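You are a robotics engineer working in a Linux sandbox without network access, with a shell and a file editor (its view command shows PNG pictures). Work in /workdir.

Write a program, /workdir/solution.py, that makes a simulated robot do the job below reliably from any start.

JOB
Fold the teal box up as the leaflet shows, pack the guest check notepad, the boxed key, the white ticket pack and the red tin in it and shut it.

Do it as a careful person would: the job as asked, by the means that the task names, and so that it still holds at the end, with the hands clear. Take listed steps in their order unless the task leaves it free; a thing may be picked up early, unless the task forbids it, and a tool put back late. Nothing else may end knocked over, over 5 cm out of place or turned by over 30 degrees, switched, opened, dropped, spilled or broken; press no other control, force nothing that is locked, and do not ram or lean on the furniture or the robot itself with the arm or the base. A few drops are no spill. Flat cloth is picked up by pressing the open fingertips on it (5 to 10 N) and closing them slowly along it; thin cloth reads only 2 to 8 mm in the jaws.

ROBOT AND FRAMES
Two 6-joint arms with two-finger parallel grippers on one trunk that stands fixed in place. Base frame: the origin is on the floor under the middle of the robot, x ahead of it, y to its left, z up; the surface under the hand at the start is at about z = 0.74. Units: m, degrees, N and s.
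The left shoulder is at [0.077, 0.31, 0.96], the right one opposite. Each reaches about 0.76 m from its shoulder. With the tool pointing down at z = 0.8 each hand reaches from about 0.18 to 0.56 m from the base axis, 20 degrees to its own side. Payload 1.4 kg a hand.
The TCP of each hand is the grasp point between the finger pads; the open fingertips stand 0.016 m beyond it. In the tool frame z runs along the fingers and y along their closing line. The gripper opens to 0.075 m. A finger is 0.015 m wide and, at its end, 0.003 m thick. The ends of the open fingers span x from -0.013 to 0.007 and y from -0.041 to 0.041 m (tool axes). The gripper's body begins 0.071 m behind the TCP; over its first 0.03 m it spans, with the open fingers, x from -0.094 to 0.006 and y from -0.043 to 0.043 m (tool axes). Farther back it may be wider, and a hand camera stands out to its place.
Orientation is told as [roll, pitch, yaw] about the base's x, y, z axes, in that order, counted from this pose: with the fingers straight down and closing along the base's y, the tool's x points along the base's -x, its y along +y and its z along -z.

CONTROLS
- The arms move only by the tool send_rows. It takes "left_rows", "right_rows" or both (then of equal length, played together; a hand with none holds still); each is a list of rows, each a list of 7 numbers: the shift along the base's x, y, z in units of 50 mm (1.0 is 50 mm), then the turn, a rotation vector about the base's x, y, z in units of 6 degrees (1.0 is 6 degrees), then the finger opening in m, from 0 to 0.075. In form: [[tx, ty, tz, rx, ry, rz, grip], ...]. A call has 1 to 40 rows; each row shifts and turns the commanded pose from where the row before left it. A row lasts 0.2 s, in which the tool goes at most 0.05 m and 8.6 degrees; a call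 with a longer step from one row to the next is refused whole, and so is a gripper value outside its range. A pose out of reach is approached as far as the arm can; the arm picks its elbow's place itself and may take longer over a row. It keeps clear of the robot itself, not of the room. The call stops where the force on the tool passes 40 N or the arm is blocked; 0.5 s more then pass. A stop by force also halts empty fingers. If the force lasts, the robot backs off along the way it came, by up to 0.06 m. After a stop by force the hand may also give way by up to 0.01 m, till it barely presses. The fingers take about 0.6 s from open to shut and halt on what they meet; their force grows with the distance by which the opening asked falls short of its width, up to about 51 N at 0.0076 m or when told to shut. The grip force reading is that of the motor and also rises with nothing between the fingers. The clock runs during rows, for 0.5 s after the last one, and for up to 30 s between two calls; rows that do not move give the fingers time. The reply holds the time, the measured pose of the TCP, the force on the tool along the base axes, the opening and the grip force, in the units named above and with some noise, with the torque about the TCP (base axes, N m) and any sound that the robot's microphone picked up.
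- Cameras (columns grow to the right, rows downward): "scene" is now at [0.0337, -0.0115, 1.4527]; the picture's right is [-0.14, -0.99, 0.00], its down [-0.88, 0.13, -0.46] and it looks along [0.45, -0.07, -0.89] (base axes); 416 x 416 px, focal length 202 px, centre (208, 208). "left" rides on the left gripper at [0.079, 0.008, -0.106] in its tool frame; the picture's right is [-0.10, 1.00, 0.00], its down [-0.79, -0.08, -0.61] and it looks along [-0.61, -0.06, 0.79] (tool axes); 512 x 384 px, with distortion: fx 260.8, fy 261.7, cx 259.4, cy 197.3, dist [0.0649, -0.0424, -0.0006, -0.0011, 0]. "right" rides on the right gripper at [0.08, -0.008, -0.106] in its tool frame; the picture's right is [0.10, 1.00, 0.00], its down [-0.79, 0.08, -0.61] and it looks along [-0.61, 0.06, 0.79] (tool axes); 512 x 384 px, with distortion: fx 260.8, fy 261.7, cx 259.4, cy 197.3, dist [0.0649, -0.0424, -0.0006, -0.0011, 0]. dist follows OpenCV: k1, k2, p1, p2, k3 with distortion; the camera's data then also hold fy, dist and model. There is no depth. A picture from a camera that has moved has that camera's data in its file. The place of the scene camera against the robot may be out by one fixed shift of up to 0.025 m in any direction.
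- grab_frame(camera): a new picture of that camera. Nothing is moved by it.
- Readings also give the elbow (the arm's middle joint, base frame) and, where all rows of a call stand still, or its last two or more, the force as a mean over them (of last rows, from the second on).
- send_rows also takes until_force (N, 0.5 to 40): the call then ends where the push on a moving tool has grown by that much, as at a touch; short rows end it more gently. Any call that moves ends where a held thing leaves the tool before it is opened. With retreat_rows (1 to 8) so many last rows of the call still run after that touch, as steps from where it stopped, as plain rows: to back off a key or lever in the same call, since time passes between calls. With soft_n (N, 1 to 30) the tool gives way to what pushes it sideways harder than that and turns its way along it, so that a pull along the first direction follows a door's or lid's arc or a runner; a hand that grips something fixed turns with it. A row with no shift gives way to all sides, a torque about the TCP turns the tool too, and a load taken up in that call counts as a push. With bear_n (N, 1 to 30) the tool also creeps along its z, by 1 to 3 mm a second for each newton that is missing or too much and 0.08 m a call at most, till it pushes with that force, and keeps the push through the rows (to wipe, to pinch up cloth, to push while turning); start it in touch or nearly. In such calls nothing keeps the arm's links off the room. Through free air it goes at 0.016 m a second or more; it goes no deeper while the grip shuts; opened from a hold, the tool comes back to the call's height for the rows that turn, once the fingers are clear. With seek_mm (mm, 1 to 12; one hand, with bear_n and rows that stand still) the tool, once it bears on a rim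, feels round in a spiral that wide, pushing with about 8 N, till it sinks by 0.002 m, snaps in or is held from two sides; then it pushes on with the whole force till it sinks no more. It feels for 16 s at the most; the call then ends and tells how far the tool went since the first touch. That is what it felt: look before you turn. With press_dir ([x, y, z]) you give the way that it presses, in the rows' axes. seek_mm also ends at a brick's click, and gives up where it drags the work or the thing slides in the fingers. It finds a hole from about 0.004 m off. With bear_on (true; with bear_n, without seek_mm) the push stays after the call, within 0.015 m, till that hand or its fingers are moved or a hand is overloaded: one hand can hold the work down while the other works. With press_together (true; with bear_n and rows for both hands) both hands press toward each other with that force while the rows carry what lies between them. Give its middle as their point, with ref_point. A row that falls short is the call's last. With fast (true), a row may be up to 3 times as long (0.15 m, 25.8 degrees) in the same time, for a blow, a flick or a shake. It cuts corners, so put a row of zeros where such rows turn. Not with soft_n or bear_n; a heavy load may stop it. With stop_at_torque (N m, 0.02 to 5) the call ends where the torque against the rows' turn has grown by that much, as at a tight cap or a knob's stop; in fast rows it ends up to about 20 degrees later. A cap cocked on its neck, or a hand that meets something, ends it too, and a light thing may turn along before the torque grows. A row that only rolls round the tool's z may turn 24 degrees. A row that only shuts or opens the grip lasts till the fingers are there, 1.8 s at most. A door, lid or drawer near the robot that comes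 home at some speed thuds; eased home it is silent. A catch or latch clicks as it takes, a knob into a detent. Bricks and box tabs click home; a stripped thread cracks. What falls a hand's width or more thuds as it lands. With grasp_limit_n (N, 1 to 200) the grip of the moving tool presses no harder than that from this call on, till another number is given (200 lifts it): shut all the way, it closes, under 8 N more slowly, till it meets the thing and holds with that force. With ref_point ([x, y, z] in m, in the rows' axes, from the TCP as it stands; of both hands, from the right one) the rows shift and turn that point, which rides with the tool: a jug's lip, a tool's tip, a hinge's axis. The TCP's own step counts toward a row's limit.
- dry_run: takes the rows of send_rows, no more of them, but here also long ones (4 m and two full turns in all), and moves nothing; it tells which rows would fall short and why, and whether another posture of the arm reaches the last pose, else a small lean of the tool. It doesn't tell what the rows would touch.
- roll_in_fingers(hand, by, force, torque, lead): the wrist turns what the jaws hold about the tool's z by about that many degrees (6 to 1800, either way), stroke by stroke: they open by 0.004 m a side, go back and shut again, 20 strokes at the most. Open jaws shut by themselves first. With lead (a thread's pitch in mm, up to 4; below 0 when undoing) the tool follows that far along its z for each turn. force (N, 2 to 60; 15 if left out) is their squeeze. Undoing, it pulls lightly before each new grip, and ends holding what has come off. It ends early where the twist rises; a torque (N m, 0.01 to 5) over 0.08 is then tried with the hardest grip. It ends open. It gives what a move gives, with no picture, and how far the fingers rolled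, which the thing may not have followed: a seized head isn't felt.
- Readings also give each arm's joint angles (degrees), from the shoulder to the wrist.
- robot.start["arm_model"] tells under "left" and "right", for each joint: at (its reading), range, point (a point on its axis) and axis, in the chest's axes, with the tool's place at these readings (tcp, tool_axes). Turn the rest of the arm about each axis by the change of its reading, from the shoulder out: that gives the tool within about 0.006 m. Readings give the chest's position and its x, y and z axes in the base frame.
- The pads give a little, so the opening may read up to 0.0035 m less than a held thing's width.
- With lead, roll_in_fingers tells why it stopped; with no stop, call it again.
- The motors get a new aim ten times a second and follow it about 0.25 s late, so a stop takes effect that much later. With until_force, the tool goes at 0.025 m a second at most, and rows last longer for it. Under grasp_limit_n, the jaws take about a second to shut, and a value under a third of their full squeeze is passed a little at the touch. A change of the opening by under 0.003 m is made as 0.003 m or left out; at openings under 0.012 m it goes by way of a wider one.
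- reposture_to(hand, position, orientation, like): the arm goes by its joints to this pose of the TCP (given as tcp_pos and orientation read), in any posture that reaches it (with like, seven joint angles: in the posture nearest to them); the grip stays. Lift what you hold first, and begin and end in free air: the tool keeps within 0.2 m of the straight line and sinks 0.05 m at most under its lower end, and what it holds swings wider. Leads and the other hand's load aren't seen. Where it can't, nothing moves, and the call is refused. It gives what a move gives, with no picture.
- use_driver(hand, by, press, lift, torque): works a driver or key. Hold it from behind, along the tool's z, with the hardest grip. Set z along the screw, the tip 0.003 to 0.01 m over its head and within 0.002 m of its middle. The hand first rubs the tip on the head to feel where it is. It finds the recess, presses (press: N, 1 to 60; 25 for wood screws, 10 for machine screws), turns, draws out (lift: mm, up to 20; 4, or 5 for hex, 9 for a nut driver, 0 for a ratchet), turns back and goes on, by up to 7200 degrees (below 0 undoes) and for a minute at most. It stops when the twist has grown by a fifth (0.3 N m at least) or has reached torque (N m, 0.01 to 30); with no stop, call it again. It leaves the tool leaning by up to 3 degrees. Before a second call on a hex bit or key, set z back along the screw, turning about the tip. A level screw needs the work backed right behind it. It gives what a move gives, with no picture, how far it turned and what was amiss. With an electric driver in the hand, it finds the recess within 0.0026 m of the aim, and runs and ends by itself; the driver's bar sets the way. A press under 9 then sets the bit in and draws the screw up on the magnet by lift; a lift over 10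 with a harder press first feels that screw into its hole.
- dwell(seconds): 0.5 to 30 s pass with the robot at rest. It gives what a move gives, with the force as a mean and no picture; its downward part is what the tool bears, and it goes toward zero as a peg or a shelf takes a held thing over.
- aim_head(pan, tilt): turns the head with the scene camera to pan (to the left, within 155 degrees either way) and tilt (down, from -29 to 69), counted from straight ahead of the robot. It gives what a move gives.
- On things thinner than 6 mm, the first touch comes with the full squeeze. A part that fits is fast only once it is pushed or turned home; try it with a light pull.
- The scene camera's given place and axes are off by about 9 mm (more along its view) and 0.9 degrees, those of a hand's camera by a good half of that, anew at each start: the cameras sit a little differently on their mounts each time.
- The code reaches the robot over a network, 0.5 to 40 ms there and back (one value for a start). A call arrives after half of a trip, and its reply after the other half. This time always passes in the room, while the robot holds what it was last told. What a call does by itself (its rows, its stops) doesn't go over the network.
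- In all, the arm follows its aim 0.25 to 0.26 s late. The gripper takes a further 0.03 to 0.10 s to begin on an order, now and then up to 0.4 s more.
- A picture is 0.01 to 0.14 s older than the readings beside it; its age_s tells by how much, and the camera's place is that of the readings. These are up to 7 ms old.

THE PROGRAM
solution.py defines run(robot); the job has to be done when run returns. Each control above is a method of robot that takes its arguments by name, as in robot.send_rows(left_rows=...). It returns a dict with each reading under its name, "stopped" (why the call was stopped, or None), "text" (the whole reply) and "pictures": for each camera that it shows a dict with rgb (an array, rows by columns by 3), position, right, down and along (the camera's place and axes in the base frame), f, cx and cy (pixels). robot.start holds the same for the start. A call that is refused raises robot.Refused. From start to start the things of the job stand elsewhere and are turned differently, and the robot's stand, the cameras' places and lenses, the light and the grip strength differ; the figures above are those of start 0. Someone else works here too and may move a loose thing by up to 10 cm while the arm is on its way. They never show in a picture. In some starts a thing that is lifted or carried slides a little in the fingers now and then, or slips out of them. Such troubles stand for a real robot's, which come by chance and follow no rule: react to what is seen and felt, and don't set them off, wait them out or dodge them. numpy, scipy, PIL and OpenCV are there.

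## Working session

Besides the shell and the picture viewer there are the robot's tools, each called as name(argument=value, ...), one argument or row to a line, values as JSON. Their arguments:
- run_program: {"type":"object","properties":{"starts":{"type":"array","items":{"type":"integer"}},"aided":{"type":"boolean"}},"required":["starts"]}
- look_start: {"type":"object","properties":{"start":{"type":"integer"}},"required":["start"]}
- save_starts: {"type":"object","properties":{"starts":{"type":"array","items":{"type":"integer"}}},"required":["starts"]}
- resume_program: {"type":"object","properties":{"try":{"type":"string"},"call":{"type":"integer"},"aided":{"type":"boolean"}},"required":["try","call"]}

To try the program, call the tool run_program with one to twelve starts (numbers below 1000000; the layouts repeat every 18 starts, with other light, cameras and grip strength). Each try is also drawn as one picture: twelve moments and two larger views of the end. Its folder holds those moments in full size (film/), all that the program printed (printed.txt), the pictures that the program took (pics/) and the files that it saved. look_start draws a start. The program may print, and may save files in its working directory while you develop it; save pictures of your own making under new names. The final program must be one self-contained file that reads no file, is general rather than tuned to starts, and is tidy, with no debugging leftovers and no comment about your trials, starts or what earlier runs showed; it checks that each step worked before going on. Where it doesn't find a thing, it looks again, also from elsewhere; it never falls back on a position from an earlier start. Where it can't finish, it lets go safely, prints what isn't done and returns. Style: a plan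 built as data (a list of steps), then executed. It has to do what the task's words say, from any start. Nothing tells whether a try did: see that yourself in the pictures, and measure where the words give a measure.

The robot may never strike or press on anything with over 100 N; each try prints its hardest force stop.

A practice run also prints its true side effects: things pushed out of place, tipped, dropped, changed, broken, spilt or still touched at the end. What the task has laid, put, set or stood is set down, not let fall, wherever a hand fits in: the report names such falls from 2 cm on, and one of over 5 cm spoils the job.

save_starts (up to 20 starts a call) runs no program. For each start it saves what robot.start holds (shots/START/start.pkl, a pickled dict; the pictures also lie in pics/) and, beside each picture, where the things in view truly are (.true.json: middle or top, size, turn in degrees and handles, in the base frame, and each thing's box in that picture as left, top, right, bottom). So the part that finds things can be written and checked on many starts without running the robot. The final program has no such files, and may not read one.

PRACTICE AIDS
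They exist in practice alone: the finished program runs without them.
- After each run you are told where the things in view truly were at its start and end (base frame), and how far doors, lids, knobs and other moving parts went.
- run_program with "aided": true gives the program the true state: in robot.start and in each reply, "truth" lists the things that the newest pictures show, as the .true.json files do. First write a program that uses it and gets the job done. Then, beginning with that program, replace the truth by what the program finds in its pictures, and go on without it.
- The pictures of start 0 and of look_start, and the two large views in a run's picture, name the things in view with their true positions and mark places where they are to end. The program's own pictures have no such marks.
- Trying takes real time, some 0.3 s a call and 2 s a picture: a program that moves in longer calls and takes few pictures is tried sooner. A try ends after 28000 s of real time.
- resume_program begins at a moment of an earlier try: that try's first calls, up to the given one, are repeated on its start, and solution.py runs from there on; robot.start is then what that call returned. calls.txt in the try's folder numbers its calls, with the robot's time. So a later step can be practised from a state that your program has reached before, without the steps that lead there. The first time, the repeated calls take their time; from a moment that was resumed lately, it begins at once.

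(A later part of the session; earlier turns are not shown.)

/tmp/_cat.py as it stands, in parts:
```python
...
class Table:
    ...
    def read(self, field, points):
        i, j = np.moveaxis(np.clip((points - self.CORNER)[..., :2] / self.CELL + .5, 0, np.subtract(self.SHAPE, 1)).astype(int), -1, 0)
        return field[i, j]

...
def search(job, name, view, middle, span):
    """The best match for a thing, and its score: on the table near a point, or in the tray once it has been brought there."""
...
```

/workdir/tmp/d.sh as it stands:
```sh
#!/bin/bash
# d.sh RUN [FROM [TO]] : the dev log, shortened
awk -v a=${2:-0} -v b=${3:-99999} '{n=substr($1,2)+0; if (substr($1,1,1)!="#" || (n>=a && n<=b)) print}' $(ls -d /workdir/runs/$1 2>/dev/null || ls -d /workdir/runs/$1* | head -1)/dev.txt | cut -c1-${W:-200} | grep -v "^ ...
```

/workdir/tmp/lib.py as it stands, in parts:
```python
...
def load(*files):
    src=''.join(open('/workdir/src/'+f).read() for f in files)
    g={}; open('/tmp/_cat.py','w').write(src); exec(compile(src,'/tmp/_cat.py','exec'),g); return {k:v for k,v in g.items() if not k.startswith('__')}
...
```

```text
truly, at the start (base frame, m): teal box middle [0.447, -0.277, 0.741], turned -9.0 degrees; guest check notepad middle [0.469, 0.109, 0.748], turned 116.0 degrees; teal box inside top [0.448, -0.275, 0.742], turned -9.0 degrees; boxed key middle [0.339, 0.009, 0.75], turned 90.0 degrees; white ticket pack middle [0.712, 0.138, 0.748], turned 96.0 degrees; red tin middle [0.598, 0.155, 0.748], turned -18.0 degrees; teal box left side middle [0.32, -0.256, 0.741], turned to -0.0 degrees (shut 90.0, open 0.0); teal box left back ear middle [0.337, -0.156, 0.741], turned to 0.0 degrees (shut 90.0, open 0.0); teal box back wall middle [0.463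, -0.176, 0.741], turned to 0.0 degrees (shut 90.0, open 0.0); teal box left front ear middle [0.305, -0.357, 0.741], turned to 0.0 degrees (shut 90.0, open 0.0); teal box left lid wing middle [0.362, -0.056, 0.741], turned to -0.0 degrees (shut 90.0, open 0.0); teal box lid middle [0.479, -0.078, 0.741], turned to -0.0 degrees (shut 90.0, open 0.0); teal box front wall middle [0.431, -0.378, 0.741], turned to -0.0 degrees (shut 90.0, open 0.0); teal box wall top middle [0.427, -0.407, 0.741], turned to 0.0 degrees (shut 90.0, open 0.0); teal box inner wall middle [0.422, -0.436, 0.741], turned to 0.0 degrees (shut 90.0, open 0.0); teal box right back ear middle [0.59, -0.196, 0.741], turned to 0.0 degrees (shut 90.0, open 0.0)
truly, at the end (base frame, m): red tin middle [0.425, -0.32, 0.766], turned -77.0 degrees; teal box left lid wing middle [0.34, -0.377, 0.774], turned to 93.3 degrees (shut 90.0, open 0.0); teal box left side middle [0.335, -0.38, 0.769], turned to 89.3 degrees (shut 90.0, open 0.0); teal box wall top middle [0.452, -0.425, 0.796], turned to 87.8 degrees (shut 90.0, open 0.0); teal box lid middle [0.432, -0.349, 0.796], turned to 92.4 degrees (shut 90.0, open 0.0); teal box lid flap middle [0.45, -0.419, 0.772], turned to 87.5 degrees (shut 90.0, open 0.0); teal box inner wall middle [0.451, -0.422, 0.769], turned to 91.4 degrees (shut 90.0, open 0.0); teal box front wall middle [0.452, -0.427, 0.769], turned to 89.5 degrees (shut 90.0, open 0.0); teal box back wall middle [0.414, -0.282, 0.769], turned to 87.8 degrees (shut 90.0, open 0.0); short divider middle [0.366, -0.725, 0.755], turned -90.0 degrees; teal box right side middle [0.531, -0.329, 0.769], turned to 89.3 degrees (shut 90.0, open 0.0); short divider middle [0.4, -0.725, 0.755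], turned -90.0 degrees; divider rest middle [0.4, -0.725, 0.746], turned -90.0 degrees; long divider middle [0.434, -0.725, 0.755], turned -90.0 degrees
truly, parts that move: teal box left side turns from 90 (shut) to 0 (open) degrees: -0 at the start, -0 to 144.1 on the way, 89.3 at the end; teal box left back ear turns from 90 (shut) to 0 (open) degrees: 0 at the start, -12.7 to 152.5 on the way, 88.6 at the end; teal box back wall turns from 90 (shut) to 0 (open) degrees: 0 at the start, -1.4 to 90.4 on the way, 87.8 at the end; teal box left front ear turns from 90 (shut) to 0 (open) degrees: 0 at the start, -12.8 to 152.6 on the way, 89.6 at the end; teal box left lid wing turns from 90 (shut) to 0 (open) degrees: -0 at the start, -0 to 157.1 on the way, 93.3 at the end; teal box lid turns from 90 (shut) to 0 (open) degrees: -0 at the start, -1.6 to 92.4 on the way, 92.4 at the end; teal box front wall turns from 90 (shut) to 0 (open) degrees: -0 at the start, -1.4 to 90.8 on the way, 89.5 at the end; teal box wall top turns from 90 (shut) to 0 (open) degrees: 0 at the start, -2.5 to 89.4 on the way, 87.8 at the end
363 Trying again: the fingers did not get hold of the inner.
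done 928

start 1034: the program ran to its end; ended at 1197 s after 668 calls; force stops 0; side effects: none; picture: runs/092_start1034/film.png
truly, at the start (base frame, m): teal box middle [0.376, -0.389, 0.741], turned 2.0 degrees; guest check notepad middle [0.379, 0.043, 0.748], turned 139.0 degrees; teal box inside top [0.376, -0.388, 0.742], turned 2.0 degrees; boxed key middle [0.616, 0.057, 0.748], turned 48.0 degrees; white ticket pack middle [0.5, 0.131, 0.748], turned -98.0 degrees; red tin middle [0.517, -0.064, 0.748], turned 4.0 degrees; teal box left back ear middle [0.245, -0.292, 0.741], turned to 0.0 degrees (shut 90.0, open 0.0); teal box back wall middle [0.373, -0.287, 0.741], turned to -0.0 degrees (shut 90.0, open 0.0); teal box left lid wing middle [0.251, -0.189, 0.741], turned to 0.0 degrees (shut 90.0, open 0.0); teal box lid middle [0.37, -0.189, 0.741], turned to 0.0 degrees (shut 90.0, open 0.0); teal box left side middle [0.248, -0.394, 0.741], turned to 0.0 degrees (shut 90.0, open 0.0); teal box lid flap middle [0.367, -0.094, 0.741], turned to -0.0 degrees (shut 90.0, open 0.0); teal box right back ear middle [0.501, -0.284, 0.741], turned to 0.0 degrees (shut 90.0, open 0.0); teal box right lid wing middle [0.489, -0.181, 0.741], turned to 0.0 degrees (shut 90.0, open 0.0); teal box left front ear middle [0.252, -0.495, 0.741], turned to -0.0 degrees (shut 90.0, open 0.0); teal box front wall middle [0.38, -0.492, 0.741], turned to -0.0 degrees (shut 90.0, open 0.0)
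truly, at the end (base frame, m): white ticket pack middle [0.381, -0.414, 0.766], turned 104.0 degrees; teal box left lid wing middle [0.282, -0.41, 0.772], turned to 95.8 degrees (shut 90.0, open 0.0); teal box left side middle [0.277, -0.414, 0.769], turned to 89.5 degrees (shut 90.0, open 0.0); teal box wall top middle [0.393, -0.46, 0.796], turned to 87.8 degrees (shut 90.0, open 0.0); teal box lid middle [0.374, -0.384, 0.794], turned to 93.9 degrees (shut 90.0, open 0.0); teal box inner wall middle [0.392, -0.457, 0.769], turned to 91.4 degrees (shut 90.0, open 0.0); teal box lid flap middle [0.391, -0.454, 0.768], turned to 86.0 degrees (shut 90.0, open 0.0); teal box front wall middle [0.393, -0.462, 0.769], turned to 89.5 degrees (shut 90.0, open 0.0); teal box back wall middle [0.356, -0.316, 0.769], turned to 87.9 degrees (shut 90.0, open 0.0); teal box right lid wing middle [0.468, -0.363, 0.772], turned to 93.5 degrees (shut 90.0, open 0.0); teal box right side middle [0.473, -0.364, 0.769], turned to 89.5 degrees (shut 90.0, open 0.0); short divider middle [0.316, -0.725, 0.755], turned -90.0 degrees; short divider middle [0.35, -0.725, 0.755], turned -90.0 degrees; divider rest middle [0.35, -0.725, 0.746], turned -90.0 degrees; long divider middle [0.384, -0.725, 0.755], turned -90.0 degrees
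truly, parts that move: teal box left back ear turns from 90 (shut) to 0 (open) degrees: 0 at the start, -20.1 to 152.6 on the way, 88.9 at the end; teal box back wall turns from 90 (shut) to 0 (open) degrees: -0 at the start, -1.4 to 90.4 on the way, 87.9 at the end; teal box left lid wing turns from 90 (shut) to 0 (open) degrees: 0 at the start, 0 to 161.3 on the way, 95.8 at the end; teal box lid turns from 90 (shut) to 0 (open) degrees: 0 at the start, -1.4 to 93.9 on the way, 93.9 at the end; teal box left side turns from 90 (shut) to 0 (open) degrees: 0 at the start, 0 to 146.4 on the way, 89.5 at the end; teal box lid flap turns from 90 (shut) to 0 (open) degrees: -0 at the start, -0 to 105 on the way, 86 at the end; teal box right back ear turns from 90 (shut) to 0 (open) degrees: 0 at the start, -26.2 to 144.4 on the way, 84.7 at the end; teal box right lid wing turns from 90 (shut) to 0 (open) degrees: 0 at the start, 0 to 157.1 on the way, 93.5 at the end
done 668

start 1035: the program ran to its end; ended at 1369 s after 759 calls; force stops 0; side effects: none; picture: runs/092_start1035/film.png
truly, at the start (base frame, m): teal box middle [0.486, -0.332, 0.741], turned 38.0 degrees; guest check notepad middle [0.552, 0.13, 0.748], turned -171.0 degrees; teal box inside top [0.485, -0.331, 0.742], turned 38.0 degrees; boxed key middle [0.4, 0.094, 0.748], turned 91.0 degrees; white ticket pack middle [0.681, 0.037, 0.748], turned -118.0 degrees; red tin middle [0.519, 0.012, 0.748], turned -148.0 degrees; teal box left lid wing middle [0.267, -0.244, 0.741], turned to 0.0 degrees (shut 90.0, open 0.0); teal box lid middle [0.363, -0.174, 0.741], turned to 0.0 degrees (shut 90.0, open 0.0); teal box left back ear middle [0.322, -0.331, 0.741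], turned to 0.0 degrees (shut 90.0, open 0.0); teal box back wall middle [0.423, -0.252, 0.741], turned to -0.0 degrees (shut 90.0, open 0.0); teal box lid flap middle [0.305, -0.099, 0.741], turned to 0.0 degrees (shut 90.0, open 0.0); teal box right lid wing middle [0.454, -0.098, 0.741], turned to 0.0 degrees (shut 90.0, open 0.0); teal box left side middle [0.384, -0.411, 0.741], turned to 0.0 degrees (shut 90.0, open 0.0); teal box right back ear middle [0.525, -0.173, 0.741], turned to 0.0 degrees (shut 90.0, open 0.0); teal box right side middle [0.587, -0.253, 0.741], turned to -0.0 degrees (shut 90.0, open 0.0); teal box left front ear middle [0.447, -0.491, 0.741], turned to -0.0 degrees (shut 90.0, open 0.0)
truly, at the end (base frame, m): white ticket pack middle [0.483, -0.367, 0.766], turned -74.0 degrees; red tin middle [0.465, -0.308, 0.766], turned -117.0 degrees; teal box left lid wing middle [0.381, -0.367, 0.775], turned to 95.9 degrees (shut 90.0, open 0.0); teal box left side middle [0.376, -0.37, 0.769], turned to 89.3 degrees (shut 90.0, open 0.0); teal box wall top middle [0.493, -0.413, 0.796], turned to 86.1 degrees (shut 90.0, open 0.0); teal box lid middle [0.472, -0.338, 0.796], turned to 92.2 degrees (shut 90.0, open 0.0); teal box lid flap middle [0.491, -0.407, 0.772], turned to 87.7 degrees (shut 90.0, open 0.0); teal box front wall middle [0.494, -0.416, 0.769], turned to 89.5 degrees (shut 90.0, open 0.0); teal box back wall middle [0.454, -0.271, 0.769], turned to 87.8 degrees (shut 90.0, open 0.0); short divider middle [0.416, -0.675, 0.755], turned -90.0 degrees; short divider middle [0.45, -0.675, 0.755], turned -90.0 degrees; divider rest middle [0.45, -0.675, 0.746], turned -90.0 degrees; long divider middle [0.484, -0.675, 0.755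], turned -90.0 degrees; teal box right lid wing middle [0.565, -0.316, 0.775], turned to 95.5 degrees (shut 90.0, open 0.0); teal box right side middle [0.571, -0.317, 0.769], turned to 89.3 degrees (shut 90.0, open 0.0)
truly, parts that move: teal box left lid wing turns from 90 (shut) to 0 (open) degrees: 0 at the start, 0 to 161.3 on the way, 95.9 at the end; teal box lid turns from 90 (shut) to 0 (open) degrees: 0 at the start, -2 to 92.2 on the way, 92.2 at the end; teal box left back ear turns from 90 (shut) to 0 (open) degrees: 0 at the start, -27.7 to 152.2 on the way, 88.6 at the end; teal box back wall turns from 90 (shut) to 0 (open) degrees: -0 at the start, -1.1 to 90.4 on the way, 87.8 at the end; teal box lid flap turns from 90 (shut) to 0 (open) degrees: 0 at the start, 0 to 110.1 on the way, 87.7 at the end; teal box right lid wing turns from 90 (shut) to 0 (open) degrees: 0 at the start, 0 to 160.5 on the way, 95.5 at the end; teal box left side turns from 90 (shut) to 0 (open) degrees: 0 at the start, 0 to 149.2 on the way, 89.3 at the end; teal box right back ear turns from 90 (shut) to 0 (open) degrees: 0 at the start, -10.2 to 152.2 on the way, 88.6 at the end
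done 759

start 1036: the program ran to its end; ended at 1229 s after 712 calls; force stops 1, the hardest at 40 N; side effects: none; picture: runs/092_start1036/film.png
truly, at the start (base frame, m): teal box middle [0.37, -0.303, 0.741], turned 23.0 degrees; guest check notepad middle [0.447, 0.144, 0.748], turned -171.0 degrees; teal box inside top [0.37, -0.302, 0.742], turned 23.0 degrees; boxed key middle [0.303, 0.177, 0.748], turned -86.0 degrees; white ticket pack middle [0.551, 0.187, 0.748], turned 117.0 degrees; red tin middle [0.227, 0.114, 0.748], turned -7.0 degrees; teal box back wall middle [0.331, -0.208, 0.741], turned to -0.0 degrees (shut 90.0, open 0.0); teal box lid middle [0.293, -0.118, 0.741], turned to -0.0 degrees (shut 90.0, open 0.0); teal box right back ear middle [0.45, -0.16, 0.741], turned to 0.0 degrees (shut 90.0, open 0.0); teal box right lid wing middle [0.401, -0.068, 0.741], turned to 0.0 degrees (shut 90.0, open 0.0); teal box right side middle [0.489, -0.253, 0.741], turned to 0.0 degrees (shut 90.0, open 0.0); teal box left back ear middle [0.213, -0.259, 0.741], turned to 0.0 degrees (shut 90.0, open 0.0); teal box left lid wing middle [0.182, -0.16, 0.741], turned to 0.0 degrees (shut 90.0, open 0.0); teal box lid flap middle [0.256, -0.03, 0.741], turned to -0.0 degrees (shut 90.0, open 0.0); teal box left side middle [0.252, -0.352, 0.741], turned to 0.0 degrees (shut 90.0, open 0.0); teal box front wall middle [0.41, -0.397, 0.741], turned to -0.0 degrees (shut 90.0, open 0.0)
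truly, at the end (base frame, m): white ticket pack middle [0.403, -0.38, 0.766], turned -72.0 degrees; red tin middle [0.38, -0.327, 0.766], turned 19.0 degrees; teal box left lid wing middle [0.302, -0.385, 0.774], turned to 94.3 degrees (shut 90.0, open 0.0); teal box left side middle [0.297, -0.389, 0.769], turned to 89.4 degrees (shut 90.0, open 0.0); teal box wall top middle [0.416, -0.426, 0.796], turned to 88.7 degrees (shut 90.0, open 0.0); teal box lid middle [0.392, -0.352, 0.795], turned to 92.9 degrees (shut 90.0, open 0.0); teal box lid flap middle [0.414, -0.42, 0.771], turned to 87.0 degrees (shut 90.0, open 0.0); teal box inner wall middle [0.415, -0.423, 0.769], turned to 90.5 degrees (shut 90.0, open 0.0); teal box front wall middle [0.417, -0.428, 0.769], turned to 89.5 degrees (shut 90.0, open 0.0); short divider middle [0.266, -0.625, 0.755], turned -90.0 degrees; short divider middle [0.3, -0.625, 0.755], turned -90.0 degrees; long divider middle [0.334, -0.625, 0.755], turned -90.0 degrees; divider rest middle [0.3, -0.625, 0.746], turned -90.0 degrees; teal box back wall middle [0.37, -0.285, 0.769], turned to 87.9 degrees (shut 90.0, open 0.0); teal box right side middle [0.49, -0.326, 0.769], turned to 89.4 degrees (shut 90.0, open 0.0); keepsake box lid middle [0.47, -0.608, 0.756], turned -90.0 degrees
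truly, parts that move: teal box back wall turns from 90 (shut) to 0 (open) degrees: -0 at the start, -1.2 to 90.4 on the way, 87.9 at the end; teal box lid turns from 90 (shut) to 0 (open) degrees: -0 at the start, -1.4 to 92.9 on the way, 92.9 at the end; teal box right back ear turns from 90 (shut) to 0 (open) degrees: 0 at the start, -12.4 to 150.4 on the way, 87.8 at the end; teal box right lid wing turns from 90 (shut) to 0 (open) degrees: 0 at the start, 0 to 160.1 on the way, 95.8 at the end; teal box right side turns from 90 (shut) to 0 (open) degrees: 0 at the start, 0 to 146.5 on the way, 89.4 at the end; teal box left back ear turns from 90 (shut) to 0 (open) degrees: 0 at the start, -9.9 to 152.8 on the way, 84.2 at the end; teal box left lid wing turns from 90 (shut) to 0 (open) degrees: 0 at the start, 0 to 158.9 on the way, 94.3 at the end; teal box lid flap turns from 90 (shut) to 0 (open) degrees: -0 at the start, -0.1 to 108.1 on the way, 87 at the end
done 712

start 1037: the program ran to its end; ended at 1174 s after 655 calls; force stops 0; side effects: none; picture: runs/092_start1037/film.png
truly, at the start (base frame, m): teal box middle [0.461, -0.283, 0.741], turned 1.0 degrees; guest check notepad middle [0.45, 0.146, 0.748], turned 33.0 degrees; teal box inside top [0.461, -0.282, 0.742], turned 1.0 degrees; boxed key middle [0.331, 0.182, 0.748], turned -72.0 degrees; white ticket pack middle [0.654, 0.215, 0.748], turned 34.0 degrees; red tin middle [0.549, 0.235, 0.748], turned -85.0 degrees; teal box left lid wing middle [0.339, -0.08, 0.741], turned to 0.0 degrees (shut 90.0, open 0.0); teal box left back ear middle [0.331, -0.183, 0.741], turned to 0.0 degrees (shut 90.0, open 0.0); teal box lid middle [0.458, -0.082, 0.741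], turned to 0.0 degrees (shut 90.0, open 0.0); teal box back wall middle [0.46, -0.181, 0.741], turned to -0.0 degrees (shut 90.0, open 0.0); teal box lid flap middle [0.456, 0.012, 0.741], turned to -0.0 degrees (shut 90.0, open 0.0); teal box left side middle [0.333, -0.285, 0.741], turned to 0.0 degrees (shut 90.0, open 0.0); teal box right lid wing middle [0.577, -0.076, 0.741], turned to 0.0 degrees (shut 90.0, open 0.0); teal box right back ear middle [0.588, -0.179, 0.741], turned to 0.0 degrees (shut 90.0, open 0.0); teal box left front ear middle [0.335, -0.386, 0.741], turned to -0.0 degrees (shut 90.0, open 0.0); teal box front wall middle [0.463, -0.385, 0.741], turned to -0.0 degrees (shut 90.0, open 0.0)
truly, at the end (base frame, m): red tin middle [0.416, -0.328, 0.766], turned -59.0 degrees; teal box left lid wing middle [0.328, -0.377, 0.773], turned to 95.4 degrees (shut 90.0, open 0.0); teal box left side middle [0.323, -0.38, 0.769], turned to 89.4 degrees (shut 90.0, open 0.0); teal box wall top middle [0.436, -0.431, 0.796], turned to 87.3 degrees (shut 90.0, open 0.0); teal box lid middle [0.421, -0.355, 0.794], turned to 93.0 degrees (shut 90.0, open 0.0); teal box lid flap middle [0.435, -0.425, 0.769], turned to 87.0 degrees (shut 90.0, open 0.0); teal box inner wall middle [0.436, -0.428, 0.769], turned to 91.9 degrees (shut 90.0, open 0.0); teal box front wall middle [0.437, -0.433, 0.769], turned to 89.5 degrees (shut 90.0, open 0.0); short divider middle [0.366, -0.625, 0.755], turned -90.0 degrees; teal box back wall middle [0.407, -0.286, 0.769], turned to 88.3 degrees (shut 90.0, open 0.0); short divider middle [0.4, -0.625, 0.755], turned -90.0 degrees; divider rest middle [0.4, -0.625, 0.746], turned -90.0 degrees; long divider middle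 [0.434, -0.625, 0.755], turned -90.0 degrees; teal box right lid wing middle [0.516, -0.339, 0.773], turned to 94.6 degrees (shut 90.0, open 0.0); teal box right side middle [0.521, -0.34, 0.769], turned to 89.4 degrees (shut 90.0, open 0.0); keepsake box lid middle [0.57, -0.608, 0.756], turned -90.0 degrees
truly, parts that move: teal box left lid wing turns from 90 (shut) to 0 (open) degrees: 0 at the start, 0 to 160.6 on the way, 95.4 at the end; teal box left back ear turns from 90 (shut) to 0 (open) degrees: 0 at the start, -7.5 to 152.9 on the way, 90 at the end; teal box lid turns from 90 (shut) to 0 (open) degrees: 0 at the start, -1.8 to 93 on the way, 93 at the end; teal box back wall turns from 90 (shut) to 0 (open) degrees: -0 at the start, -2.3 to 90.4 on the way, 88.3 at the end; teal box lid flap turns from 90 (shut) to 0 (open) degrees: -0 at the start, -0 to 113.6 on the way, 87 at the end; teal box left side turns from 90 (shut) to 0 (open) degrees: 0 at the start, 0 to 141.5 on the way, 89.4 at the end; teal box right lid wing turns from 90 (shut) to 0 (open) degrees: 0 at the start, 0 to 159.1 on the way, 94.6 at the end; teal box right back ear turns from 90 (shut) to 0 (open) degrees: 0 at the start, -8.3 to 146.9 on the way, 83.9 at the end
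done 655

start 1038: the program ran to its end; ended at 1257 s after 712 calls; force stops 0; side effects: none; picture: runs/092_start1038/film.png
truly, at the start (base frame, m): teal box middle [0.342, -0.277, 0.741], turned -9.0 degrees; guest check notepad middle [0.563, 0.017, 0.748], turned -119.0 degrees; teal box inside top [0.342, -0.276, 0.742], turned -9.0 degrees; boxed key middle [0.247, 0.076, 0.748], turned -99.0 degrees; white ticket pack middle [0.398, 0.131, 0.748], turned 80.0 degrees; red tin middle [0.239, -0.055, 0.75], turned -145.0 degrees; teal box left side middle [0.215, -0.256, 0.741], turned to 0.0 degrees (shut 90.0, open 0.0); teal box back wall middle [0.359, -0.177, 0.741], turned to -0.0 degrees (shut 90.0, open 0.0); teal box front wall middle [0.325, -0.378, 0.741], turned to -0.0 degrees (shut 90.0, open 0.0); teal box left back ear middle [0.232, -0.156, 0.741], turned to 0.0 degrees (shut 90.0, open 0.0); teal box left front ear middle [0.199, -0.356, 0.741], turned to -0.0 degrees (shut 90.0, open 0.0); teal box wall top middle [0.32, -0.408, 0.741], turned to -0.0 degrees (shut 90.0, open 0.0); teal box right side middle [0.469, -0.299, 0.741], turned to -0.0 degrees (shut 90.0, open 0.0); teal box inner wall middle [0.316, -0.437, 0.741], turned to -0.0 degrees (shut 90.0, open 0.0); teal box lid middle [0.375, -0.079, 0.741], turned to 0.0 degrees (shut 90.0, open 0.0); teal box right back ear middle [0.485, -0.198, 0.741], turned to 0.0 degrees (shut 90.0, open 0.0)
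truly, at the end (base frame, m): guest check notepad middle [0.356, -0.365, 0.75], turned 105.0 degrees; teal box left lid wing middle [0.271, -0.423, 0.774], turned to 96.4 degrees (shut 90.0, open 0.0); teal box left side middle [0.265, -0.426, 0.769], turned to 89.4 degrees (shut 90.0, open 0.0); teal box lid middle [0.362, -0.395, 0.795], turned to 92.5 degrees (shut 90.0, open 0.0); teal box wall top middle [0.382, -0.47, 0.796], turned to 89.1 degrees (shut 90.0, open 0.0); teal box lid flap middle [0.381, -0.464, 0.77], turned to 87.5 degrees (shut 90.0, open 0.0); teal box inner wall middle [0.381, -0.467, 0.769], turned to 90.2 degrees (shut 90.0, open 0.0); teal box front wall middle [0.383, -0.472, 0.769], turned to 89.5 degrees (shut 90.0, open 0.0); teal box back wall middle [0.343, -0.327, 0.769], turned to 88.4 degrees (shut 90.0, open 0.0); teal box right lid wing middle [0.454, -0.373, 0.774], turned to 96.7 degrees (shut 90.0, open 0.0); teal box right back ear middle [0.414, -0.311, 0.769], turned to 89.5 degrees (shut 90.0, open 0.0); teal box right side middle [0.461, -0.373, 0.769], turned to 89.4 degrees (shut 90.0, open 0.0); short divider middle [0.266, -0.725, 0.755], turned -90.0 degrees; short divider middle [0.3, -0.725, 0.755], turned -90.0 degrees; long divider middle [0.334, -0.725, 0.755], turned -90.0 degrees; divider rest middle [0.3, -0.725, 0.746], turned -90.0 degrees
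truly, parts that move: teal box left side turns from 90 (shut) to 0 (open) degrees: 0 at the start, 0 to 144.1 on the way, 89.4 at the end; teal box back wall turns from 90 (shut) to 0 (open) degrees: -0 at the start, -1.1 to 90.4 on the way, 88.4 at the end; teal box front wall turns from 90 (shut) to 0 (open) degrees: -0 at the start, -0.3 to 90.5 on the way, 89.5 at the end; teal box left back ear turns from 90 (shut) to 0 (open) degrees: 0 at the start, -12.8 to 152.2 on the way, 90 at the end; teal box left front ear turns from 90 (shut) to 0 (open) degrees: -0 at the start, -12.8 to 153 on the way, 89.6 at the end; teal box wall top turns from 90 (shut) to 0 (open) degrees: -0 at the start, -0.3 to 90.3 on the way, 89.1 at the end; teal box right side turns from 90 (shut) to 0 (open) degrees: -0 at the start, -0 to 146.3 on the way, 89.4 at the end; teal box inner wall turns from 90 (shut) to 0 (open) degrees: -0 at the start, -0 to 129.4 on the way, 90.2 at the end
668 Trying again: no hand gets at the back wall.
done 712
```

```bash
cd /workdir && cat > tmp/ends.py <<'E'
import sys,pickle,glob,cv2,numpy as np
tiles=[]
for d in sorted(sum((glob.glob(f'/workdir/runs/{p}*') for p in sys.argv[1:]),[])):
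    L=pickle.load(open(d+'/log.pkl','rb'))
    a=[r for r in L if r['control']=='grab_frame' and 'spot' in r['stack']][-1]
    b=[r for r in L if r['control']=='grab_frame' and r['args']['camera']=='scene'][-1]
    A=cv2.resize(list(a['pictures'].values())[0]['rgb'][:290,60:450],(260,194),interpolation=cv2.INTER_AREA)
    B=cv2.resize(b['pictures']['scene']['rgb'][120:290,100:340],(274,194))
    t=np.ascontiguousarray(np.hstack([A,B])); cv2.putText(t,d.split('start')[1],(2,14),0,.5,(255,0,255),2); tiles.append(t)
while len(tiles)%3: tiles.append(0*tiles[0])
cv2.imwrite('/workdir/tmp/a.png',np.vstack([np.hstack(tiles[i:i+3]) for i in range(0,len(tiles),3)])[...,::-1])
E
python3 tmp/ends.py 089_ 092_; W=170 tmp/d.sh 092_start1033 215 420 | cut -c1-150; W=170 tmp/d.sh 092_start1038 650 690 | cut -c1-170; grep -H "passed its limit" runs/092*/dev.txt | cut -c1-140
```

```text
#219    inner pry [-4  3 10 14] lean 36.9 gap 17.0 0.1 F [1 0 5] -0.07 
#220  choose the inner right inner along -0.015 slant 15 flip -1 cost 5.5 room 15 merit 6.5
#223   see right (0.440,-0.303,44) shares [0.73, 0.72, 0.66, 0.64] [185, 183, 154, 127] inner:0>-1
#226    inner planted [-15   2  60   1] lean -1.2 gap 75.0 0.1 F [ 2  1 16] 0.48 
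#231    inner pry [-2  3 22 13] lean 22.6 gap 26.4 0.1 F [ 0  1 12] 0.11 
#232  choose the inner right inner along -0.015 slant 15 flip -1 cost 5.5 room 15 merit 6.3
#235   see right (0.443,-0.307,44) shares [0.73, 0.73, 0.67, 0.63] [182, 181, 152, 121] inner:0>-1
#238    inner planted [-15   2  60   0] lean -1.3 gap 75.0 0.0 F [-1  0 16] -0.01 
#244    inner pry [-3  3 11 13] lean 37.0 gap 17.0 0.1 F [2 2 6] -0.00 
#245  choose the inner right inner along -0.034 slant 15 flip -1 cost 6.0 room 18 merit 6.0
#248   see right (0.447,-0.313,44) shares [0.73, 0.71, 0.67, 0.64] [200, 200, 172, 139] inner:0>-1
#251    inner planted [-14   2  61   0] lean -1.3 gap 75.0 0.1 F [ 1  0 15] 0.42 
#257    inner pry [-3  3 10 12] lean 36.5 gap 15.5 0.0 F [2 2 4] -0.10 
#258  choose the inner right inner along -0.034 slant 15 flip -1 cost 6.0 room 18 merit 5.6
#261   see right (0.449,-0.317,44) shares [0.72, 0.72, 0.65, 0.62] [208, 206, 174, 140] inner:0>-2
#264    inner planted [-15   2  60   0] lean -1.3 gap 75.0 0.0 F [ 0  1 16] 0.19 
#269    inner pry [-6  3 31 18] lean 23.1 gap 40.3 0.1 F [-2  0 12] 0.13 
#270  choose the inner right inner along -0.034 slant 15 flip -1 cost 6.0 room 18 merit 5.2
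#273   see right (0.452,-0.320,44) shares [0.73, 0.73, 0.67, 0.64] [211, 211, 178, 148] inner:0>-2
#276    inner planted [-14   2  61   1] lean -1.2 gap 75.0 0.1 F [ 1  1 17] 0.48 
#282    inner pry [-4  4 11 14] lean 36.9 gap 18.0 0.1 F [2 2 5] -0.03 
#283  choose the inner right inner along -0.034 slant 15 flip -1 cost 6.0 room 18 merit 4.7
#286   see right (0.455,-0.326,44) shares [0.74, 0.72, 0.67, 0.63] [209, 206, 175, 143] inner:0>-1
#289    inner planted [-15   3  60   1] lean -1.4 gap 75.0 0.2 F [-1  0 17] -0.03 
#295    inner pry [-3  4 13 15] lean 37.1 gap 19.5 0.0 F [1 1 4] 0.20 
#296  choose the inner right inner along -0.034 slant 15 flip -1 cost 6.0 room 18 merit 3.9
#299   see right (0.459,-0.331,45) shares [0.72, 0.71, 0.65, 0.62] [210, 208, 178, 145] inner:0>-2
#302    inner planted [-16   3  59   1] lean -1.4 gap 75.0 0.0 F [ 1  2 16] -0.04 
#307    inner pry [ 1  3 20 11] lean 22.5 gap 20.8 0.0 F [ 0  2 10] 0.07 
#308  choose the inner right inner along -0.034 slant 15 flip -1 cost 6.0 room 18 merit 3.0
#311   see right (0.468,-0.339,45) shares [0.67, 0.67, 0.65, 0.6] [199, 196, 168, 107] inner:0>1
#311  choose the inner right inner along -0.034 slant 30 flip -1 cost 11.0 room 12 merit 0.1
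#314   see right (0.463,-0.338,45) shares [0.75]  
#317    inner planted [-14   3  61   2] lean -1.3 gap 75.0 0.2 F [ 0  1 16] 0.40 
#322    inner pry [-4  4 20 14] lean 22.1 gap 26.4 0.0 F [ 0  0 12] 0.13 
#323  choose the inner right inner along -0.034 slant 30 flip -1 cost 11.0 room 12 merit 0.6
#326   see right (0.469,-0.346,45) shares [0.73, 0.73, 0.67, 0.63] [200, 199, 178, 148] inner:0>4
#329    inner planted [-14   3  61   2] lean -1.3 gap 74.7 0.1 F [-1  0 16] 0.15 
#334    inner pry [-1  4 33 19] lean 23.0 gap 37.5 0.1 F [ 1 -1 10] 0.13 
#335  choose the inner right inner along -0.034 slant 0 flip 1 cost 1.0 room 5 merit -0.6
#338   see right (0.473,-0.350,45) shares [0.76, 0.75, 0.7, 0.68] [166, 163, 144, 116] inner:0>1
#338  choose the inner right inner along -0.034 slant 30 flip -1 cost 11.0 room 12 merit -3.1
#341   see right (0.472,-0.349,45) shares [0.74]  
#344    inner planted [-15   3  59   1] lean -1.5 gap 74.4 0.0 F [-1  0 18] -0.33 
#350    inner pry [-2  5 37 38] lean 39.4 gap 50.8 6.6 F [4 3 6] 0.14 
#351  choose the inner right inner along -0.034 slant 30 flip -1 cost 11.0 room 12 merit -2.9
#354   see right (0.471,-0.349,45) shares [0.71, 0.69] [193, 184] inner:13>9
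#359   ! stop ['climb', 'take_panel', 'loosen_inner_wall'] stopped in row 7 (right hand): the force on the tool passed its limit at 40 N (the readings
#362    inner climbed [5 9 5 9] lean -2.9 gap 0.0 44.6 F [0 0 0] -0.00 
#363 FAILED the fingers did not get hold of the inner
#367   see (0.457,-0.332,42) shares [0.84, 0.75, 0.75] [163, 137, 134] inner:5>7
#367  arrange loosen_inner_wall (0.457,-0.332,42) worth 7.0 best 12.0 (0.435,-0.320,35) gain 4.6
#367  slide right side- along 0.000 slant 0 flip -1 cost 0.0 room 30 (0.457,-0.332,42) -> (0.435,-0.320,35)
#370   see right (0.456,-0.332,42) shares [0.75, 0.7, 0.69] [184, 152, 150] inner:5>7
#377   see right (0.435,-0.322,35) shares [0.72]  
#377  arrange loosen_inner_wall (0.435,-0.322,35) worth 11.8 best 12.0 (0.435,-0.320,35) gain 0.2
#377  choose the inner right inner along -0.034 slant 0 flip -1 cost 1.0 room 27 merit 8.8
#380   see right (0.438,-0.322,35) shares [0.64]  
#383    inner planted [-15   1  60  -1] lean -1.4 gap 75.0 0.1 F [-3 -2 15] 0.23 
#389    inner pry [-3  2 35 34] lean 38.9 gap 49.9 7.1 F [ 3  1 12] 0.23 
#390  choose the inner right inner along -0.034 slant 0 flip -1 cost 1.0 room 27 merit 7.6
#393   see right (0.438,-0.321,36) shares [0.65, 0.61] [138, 131] inner:13>9
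#400    inner climbed [-1 37  0 37] lean -0.7 gap 1.2 58.0 F [3 0 4] 0.08 
#402    inner held [ 0 36  1 36] lean -0.7 gap 1.2 58.0 F [3 2 5] 0.08 
#407   see right (0.426,-0.309,35) shares [0.7]  
#407 STEP 6 turn in the ears t=660
#407  arrange fold_ears (0.426,-0.309,35) worth -126.3 best 12.0 (0.420,-0.300,10) gain 137.7
#407  slide right side- along 0.000 slant 0 flip -1 cost 0.0 room 30 (0.426,-0.309,35) -> (0.420,-0.300,10)
#410   see right (0.424,-0.310,35) shares [0.72]  
#418   see right (0.423,-0.301,10) shares [0.8]  
#418  arrange fold_ears (0.423,-0.301,10) worth 12.0 best 12.0 (0.420,-0.300,10) gain -0.0
#418  choose the lid left  cost 1.0 room 99 merit 11.0
#653   see right (0.357,-0.415,12) shares [0.53]  
#659   spot red tin right (0.436,-0.339,-8) 0.23 (0.354,-0.386,-8) 1.08 
#659 STEP 17 shut the lid t=1134
#661   see (0.357,-0.418,11) shares [0.57]  
#661  choose the lid right front along 0.000 slant 15 flip -1 cost 3.0 room 99 merit 9.0
#664   see right (0.356,-0.414,10) shares [0.42]  
#664   see right (0.356,-0.414,10) shares [0.42]  
#664   see right (0.361,-0.421,11) shares [0.59]  back:27>19
#666    front pushed [-50 125  24 131] lean 4.8 gap 75.0 0.0 F [-1  0  1] 0.02 
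#668   see right (0.360,-0.427,12) shares [0.68, 0.13, 0.18, 0.22, 0.17] [93, -84, -16, -8, -36] back:88>91 lid:57>54
#668  choose the back wall left  cost 0.3 room 99 merit -115.0
#668 FAILED no hand gets at the back wall
#672   see (0.360,-0.429,13) shares [0.44, 0.34, 0.34, 0.33, 0.4, 0.35, 0.63] [48, 22, 22, 5, 31, 24, 111] back:88>47 lid:57>12 flap:61>66
#673   see (0.360,-0.429,13) shares [0.63, 0.33, 0.35, 0.3, 0.39, 0.35, 0.63, 0.45] [111, 19, 27, 1, 22, 18, 112, 40] back:47>46 lid:12>13 flap:66>69
#673  arrange shut (0.360,-0.429,13) worth -114.5 best 12.0 (0.365,-0.400,15) gain 126.2
#673  slide right side- along 0.000 slant 0 flip -1 cost 0.0 room 9 (0.360,-0.429,13) -> (0.365,-0.400,15)
#676   see right (0.359,-0.429,12) shares [0.62, 0.39, 0.4, 0.4, 0.43, 0.44, 0.6, 0.4] [162, 69, 49, 25, 52, 86, 161, 55] back:47>43 lid:12>17 flap:66>69
#685   see right (0.362,-0.398,16) shares [0.59]  
#685  arrange shut (0.362,-0.398,16) worth 12.0 best 12.0 (0.365,-0.400,15) gain -0.0
#685  choose the lid right front along 0.000 slant 15 flip -1 cost 3.0 room 99 merit 9.0
#688   see right (0.363,-0.398,15) shares [0.64]  
#689    front pushed [-49 125  26 132] lean 4.9 gap 75.0 0.0 F [0 1 1] 0.02 
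runs/092_start1032/dev.txt:#453   ! stop ['pry', 'take_panel', 'fold_panel'] stopped in row 2 (right hand): the force on the tool passed its
runs/092_start1033/dev.txt:#359   ! stop ['climb', 'take_panel', 'loosen_inner_wall'] stopped in row 7 (right hand): the force on the tool p
runs/092_start1033/dev.txt:#555   ! stop ['climb', 'take_panel', 'fold_panel'] stopped in row 4 (right hand): the force on the tool passed i
runs/092_start1033/dev.txt:#567   ! stop ['climb', 'take_panel', 'fold_panel'] stopped in row 4 (right hand): the force on the tool passed i
runs/092_start1036/dev.txt:#171   ! stop ['climb', 'take_panel', 'fold_panel'] stopped in row 3 (right hand): the force on the tool passed i
```

View /workdir/tmp/a.png

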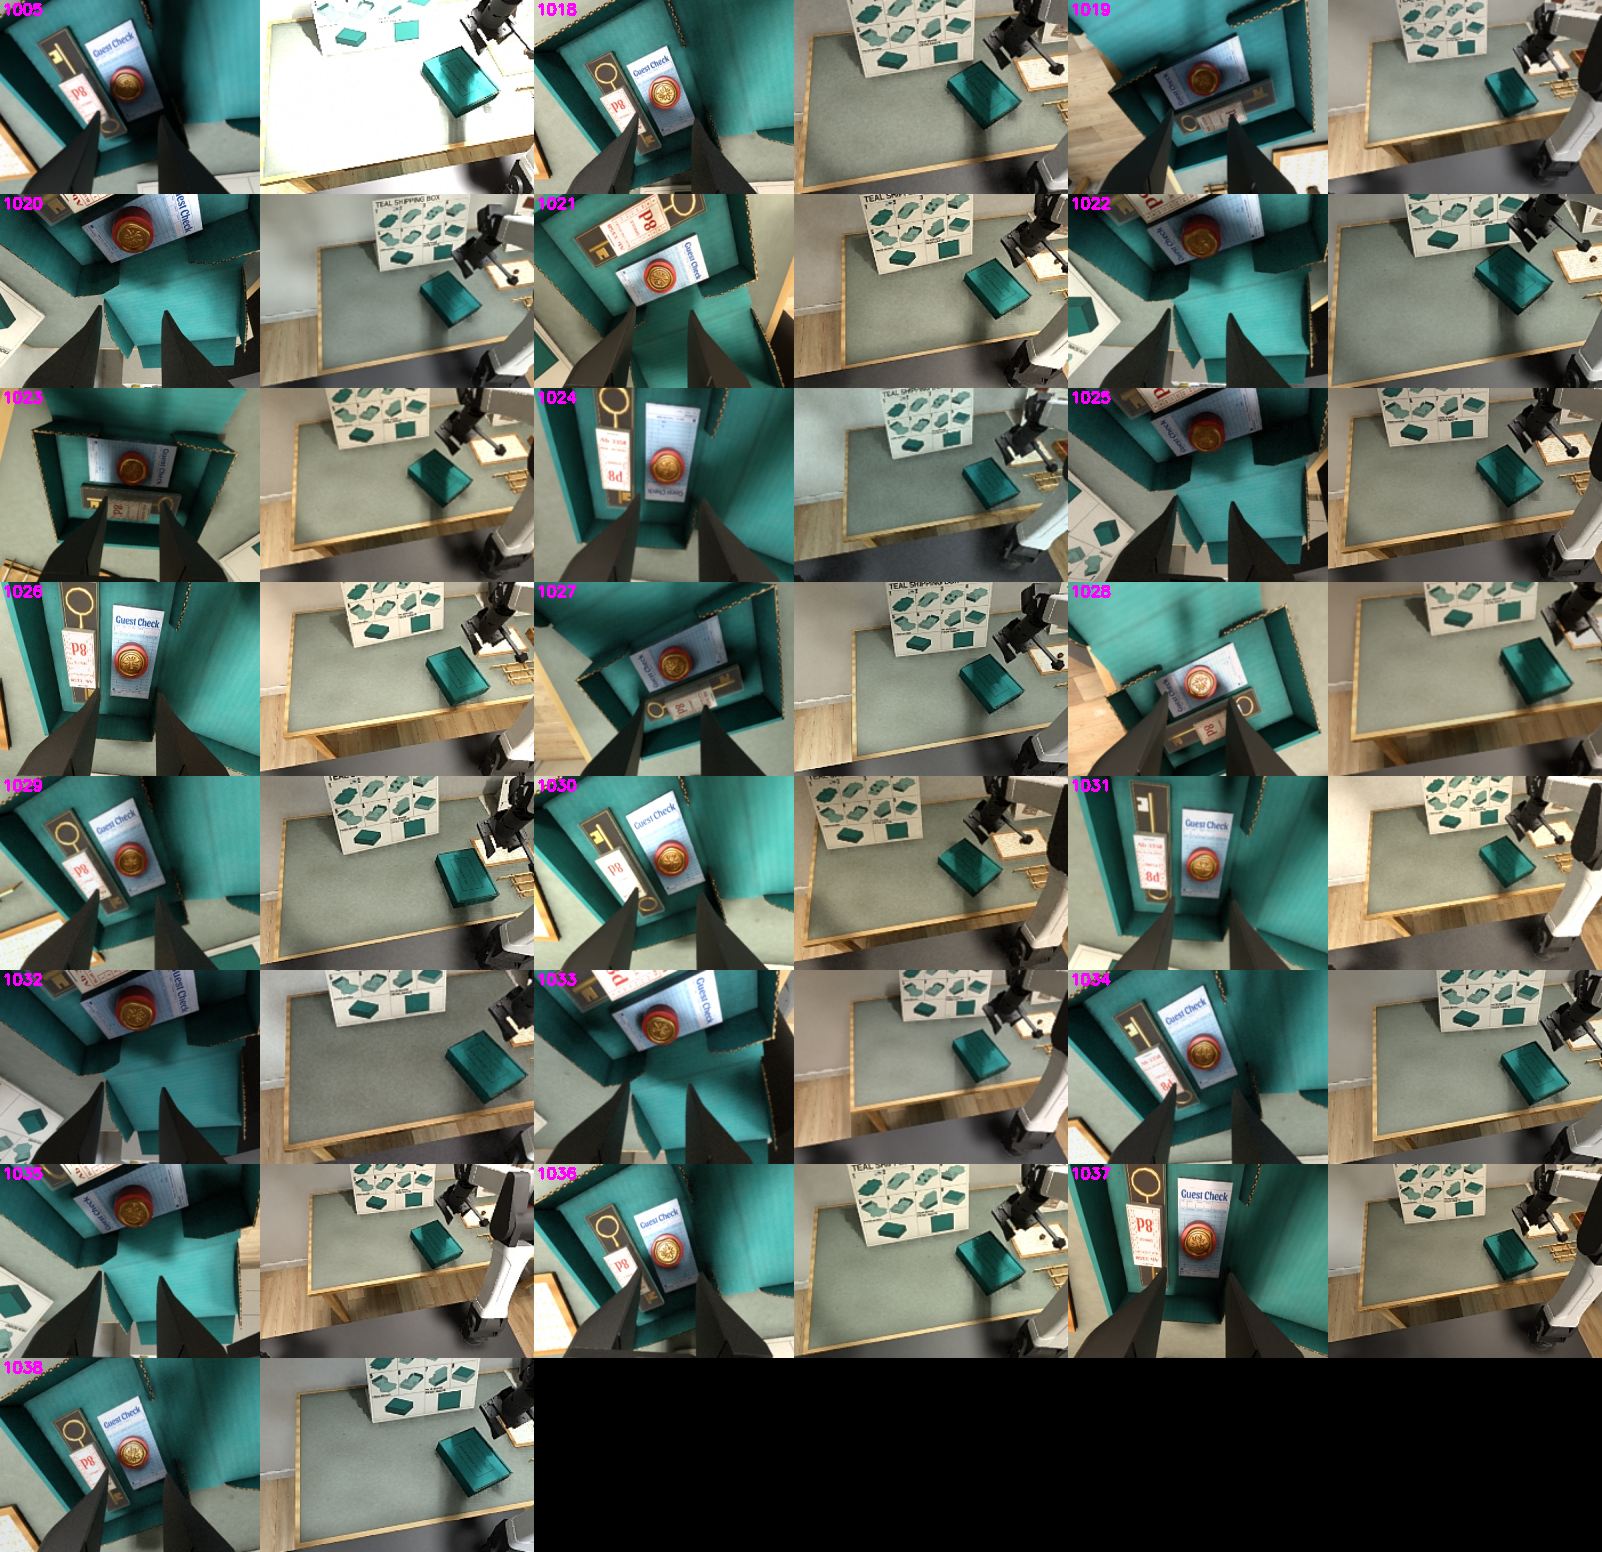

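```bash
cd /workdir && cat > tmp/prys.py <<'E'
import re,glob,sys,collections,numpy as np
S=collections.defaultdict(list); runs=collections.Counter()
for d in sorted(sum((glob.glob(f'/workdir/runs/{p}*') for p in sys.argv[1:]),[])):
    try: T=open(d+'/dev.txt').read().split('\n')
    except: continue
    way=None;pl=None
    for l in T:
        m=re.search(r'choose the (\S+) right \S+ along (\S+) slant (\S+) flip (\S+)',l)
        if m: way=(m[1].rstrip('+-'),int(m[3]),int(m[4]))
        m=re.search(r'(\S+) planted \[(.*?)\]',l)
        if m: pl=[int(x) for x in m[2].split()]
        m=re.search(r'(\S+) pry \[.*?\] lean (\S+) gap (\S+) (\S+)',l)
        if m and way:
            ok=float(m[3])>(38 if way[0] in('wing','flap') else 44) and float(m[4])>3
            S[(way[0],abs(way[1]))].append(ok); S[('z',way[0],min(max(pl[3],-2),2))].append(ok); S[('f',way[0],way[1],way[2])].append(ok)
            runs[d.split('/')[-1],m[1]]+=1
for k in sorted(S,key=str): print(k,len(S[k]),round(np.mean(S[k]),2))
print(sorted(collections.Counter(runs.values()).items())); print([(k,v) for k,v in runs.items() if v>=5])
E
python3 tmp/prys.py 079 080 082 086 089 092
```

```text
('f', 'flap', -15, 1) 2 0.5
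('f', 'flap', 0, 1) 57 0.54
('f', 'inner', 0, -1) 74 0.53
('f', 'inner', 0, 1) 7 0.14
('f', 'inner', 15, -1) 16 0.0
('f', 'inner', 30, -1) 4 0.5
('f', 'side', 0, -1) 93 0.39
('f', 'side', 0, 1) 82 0.34
('f', 'side', 15, -1) 3 0.33
('f', 'wing', -15, -1) 3 0.67
('f', 'wing', -15, 1) 11 0.64
('f', 'wing', 0, -1) 48 0.31
('f', 'wing', 0, 1) 59 0.32
('f', 'wing', 15, -1) 18 0.44
('flap', 0) 57 0.54
('flap', 15) 2 0.5
('inner', 0) 81 0.49
('inner', 15) 16 0.0
('inner', 30) 4 0.5
('side', 0) 175 0.37
('side', 15) 3 0.33
('wing', 0) 107 0.32
('wing', 15) 32 0.53
('z', 'flap', -1) 22 0.55
('z', 'flap', -2) 17 0.53
('z', 'flap', 0) 10 0.6
('z', 'flap', 1) 3 0.33
('z', 'flap', 2) 7 0.57
('z', 'inner', -1) 23 0.52
('z', 'inner', -2) 47 0.49
('z', 'inner', 0) 13 0.15
('z', 'inner', 1) 16 0.31
('z', 'inner', 2) 2 0.0
('z', 'side', -1) 28 0.32
('z', 'side', -2) 110 0.36
('z', 'side', 0) 22 0.36
('z', 'side', 1) 18 0.44
('z', 'wing', -1) 17 0.41
('z', 'wing', -2) 73 0.34
('z', 'wing', 0) 27 0.3
('z', 'wing', 1) 11 0.45
('z', 'wing', 2) 11 0.55
[(1, 92), (2, 107), (3, 37), (4, 3), (5, 4), (7, 1), (9, 1), (12, 1)]
[(('086_start1013', 'side-'), 7), (('086_start1014', 'inner'), 5), (('086_start1015', 'inner'), 9), (('089_start1005', 'inner'), 5), (('092_start1031', 'side-'), 5), (('092_start1033', 'inner'), 12), (('092_start1035', 'side+'), 5)]
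```

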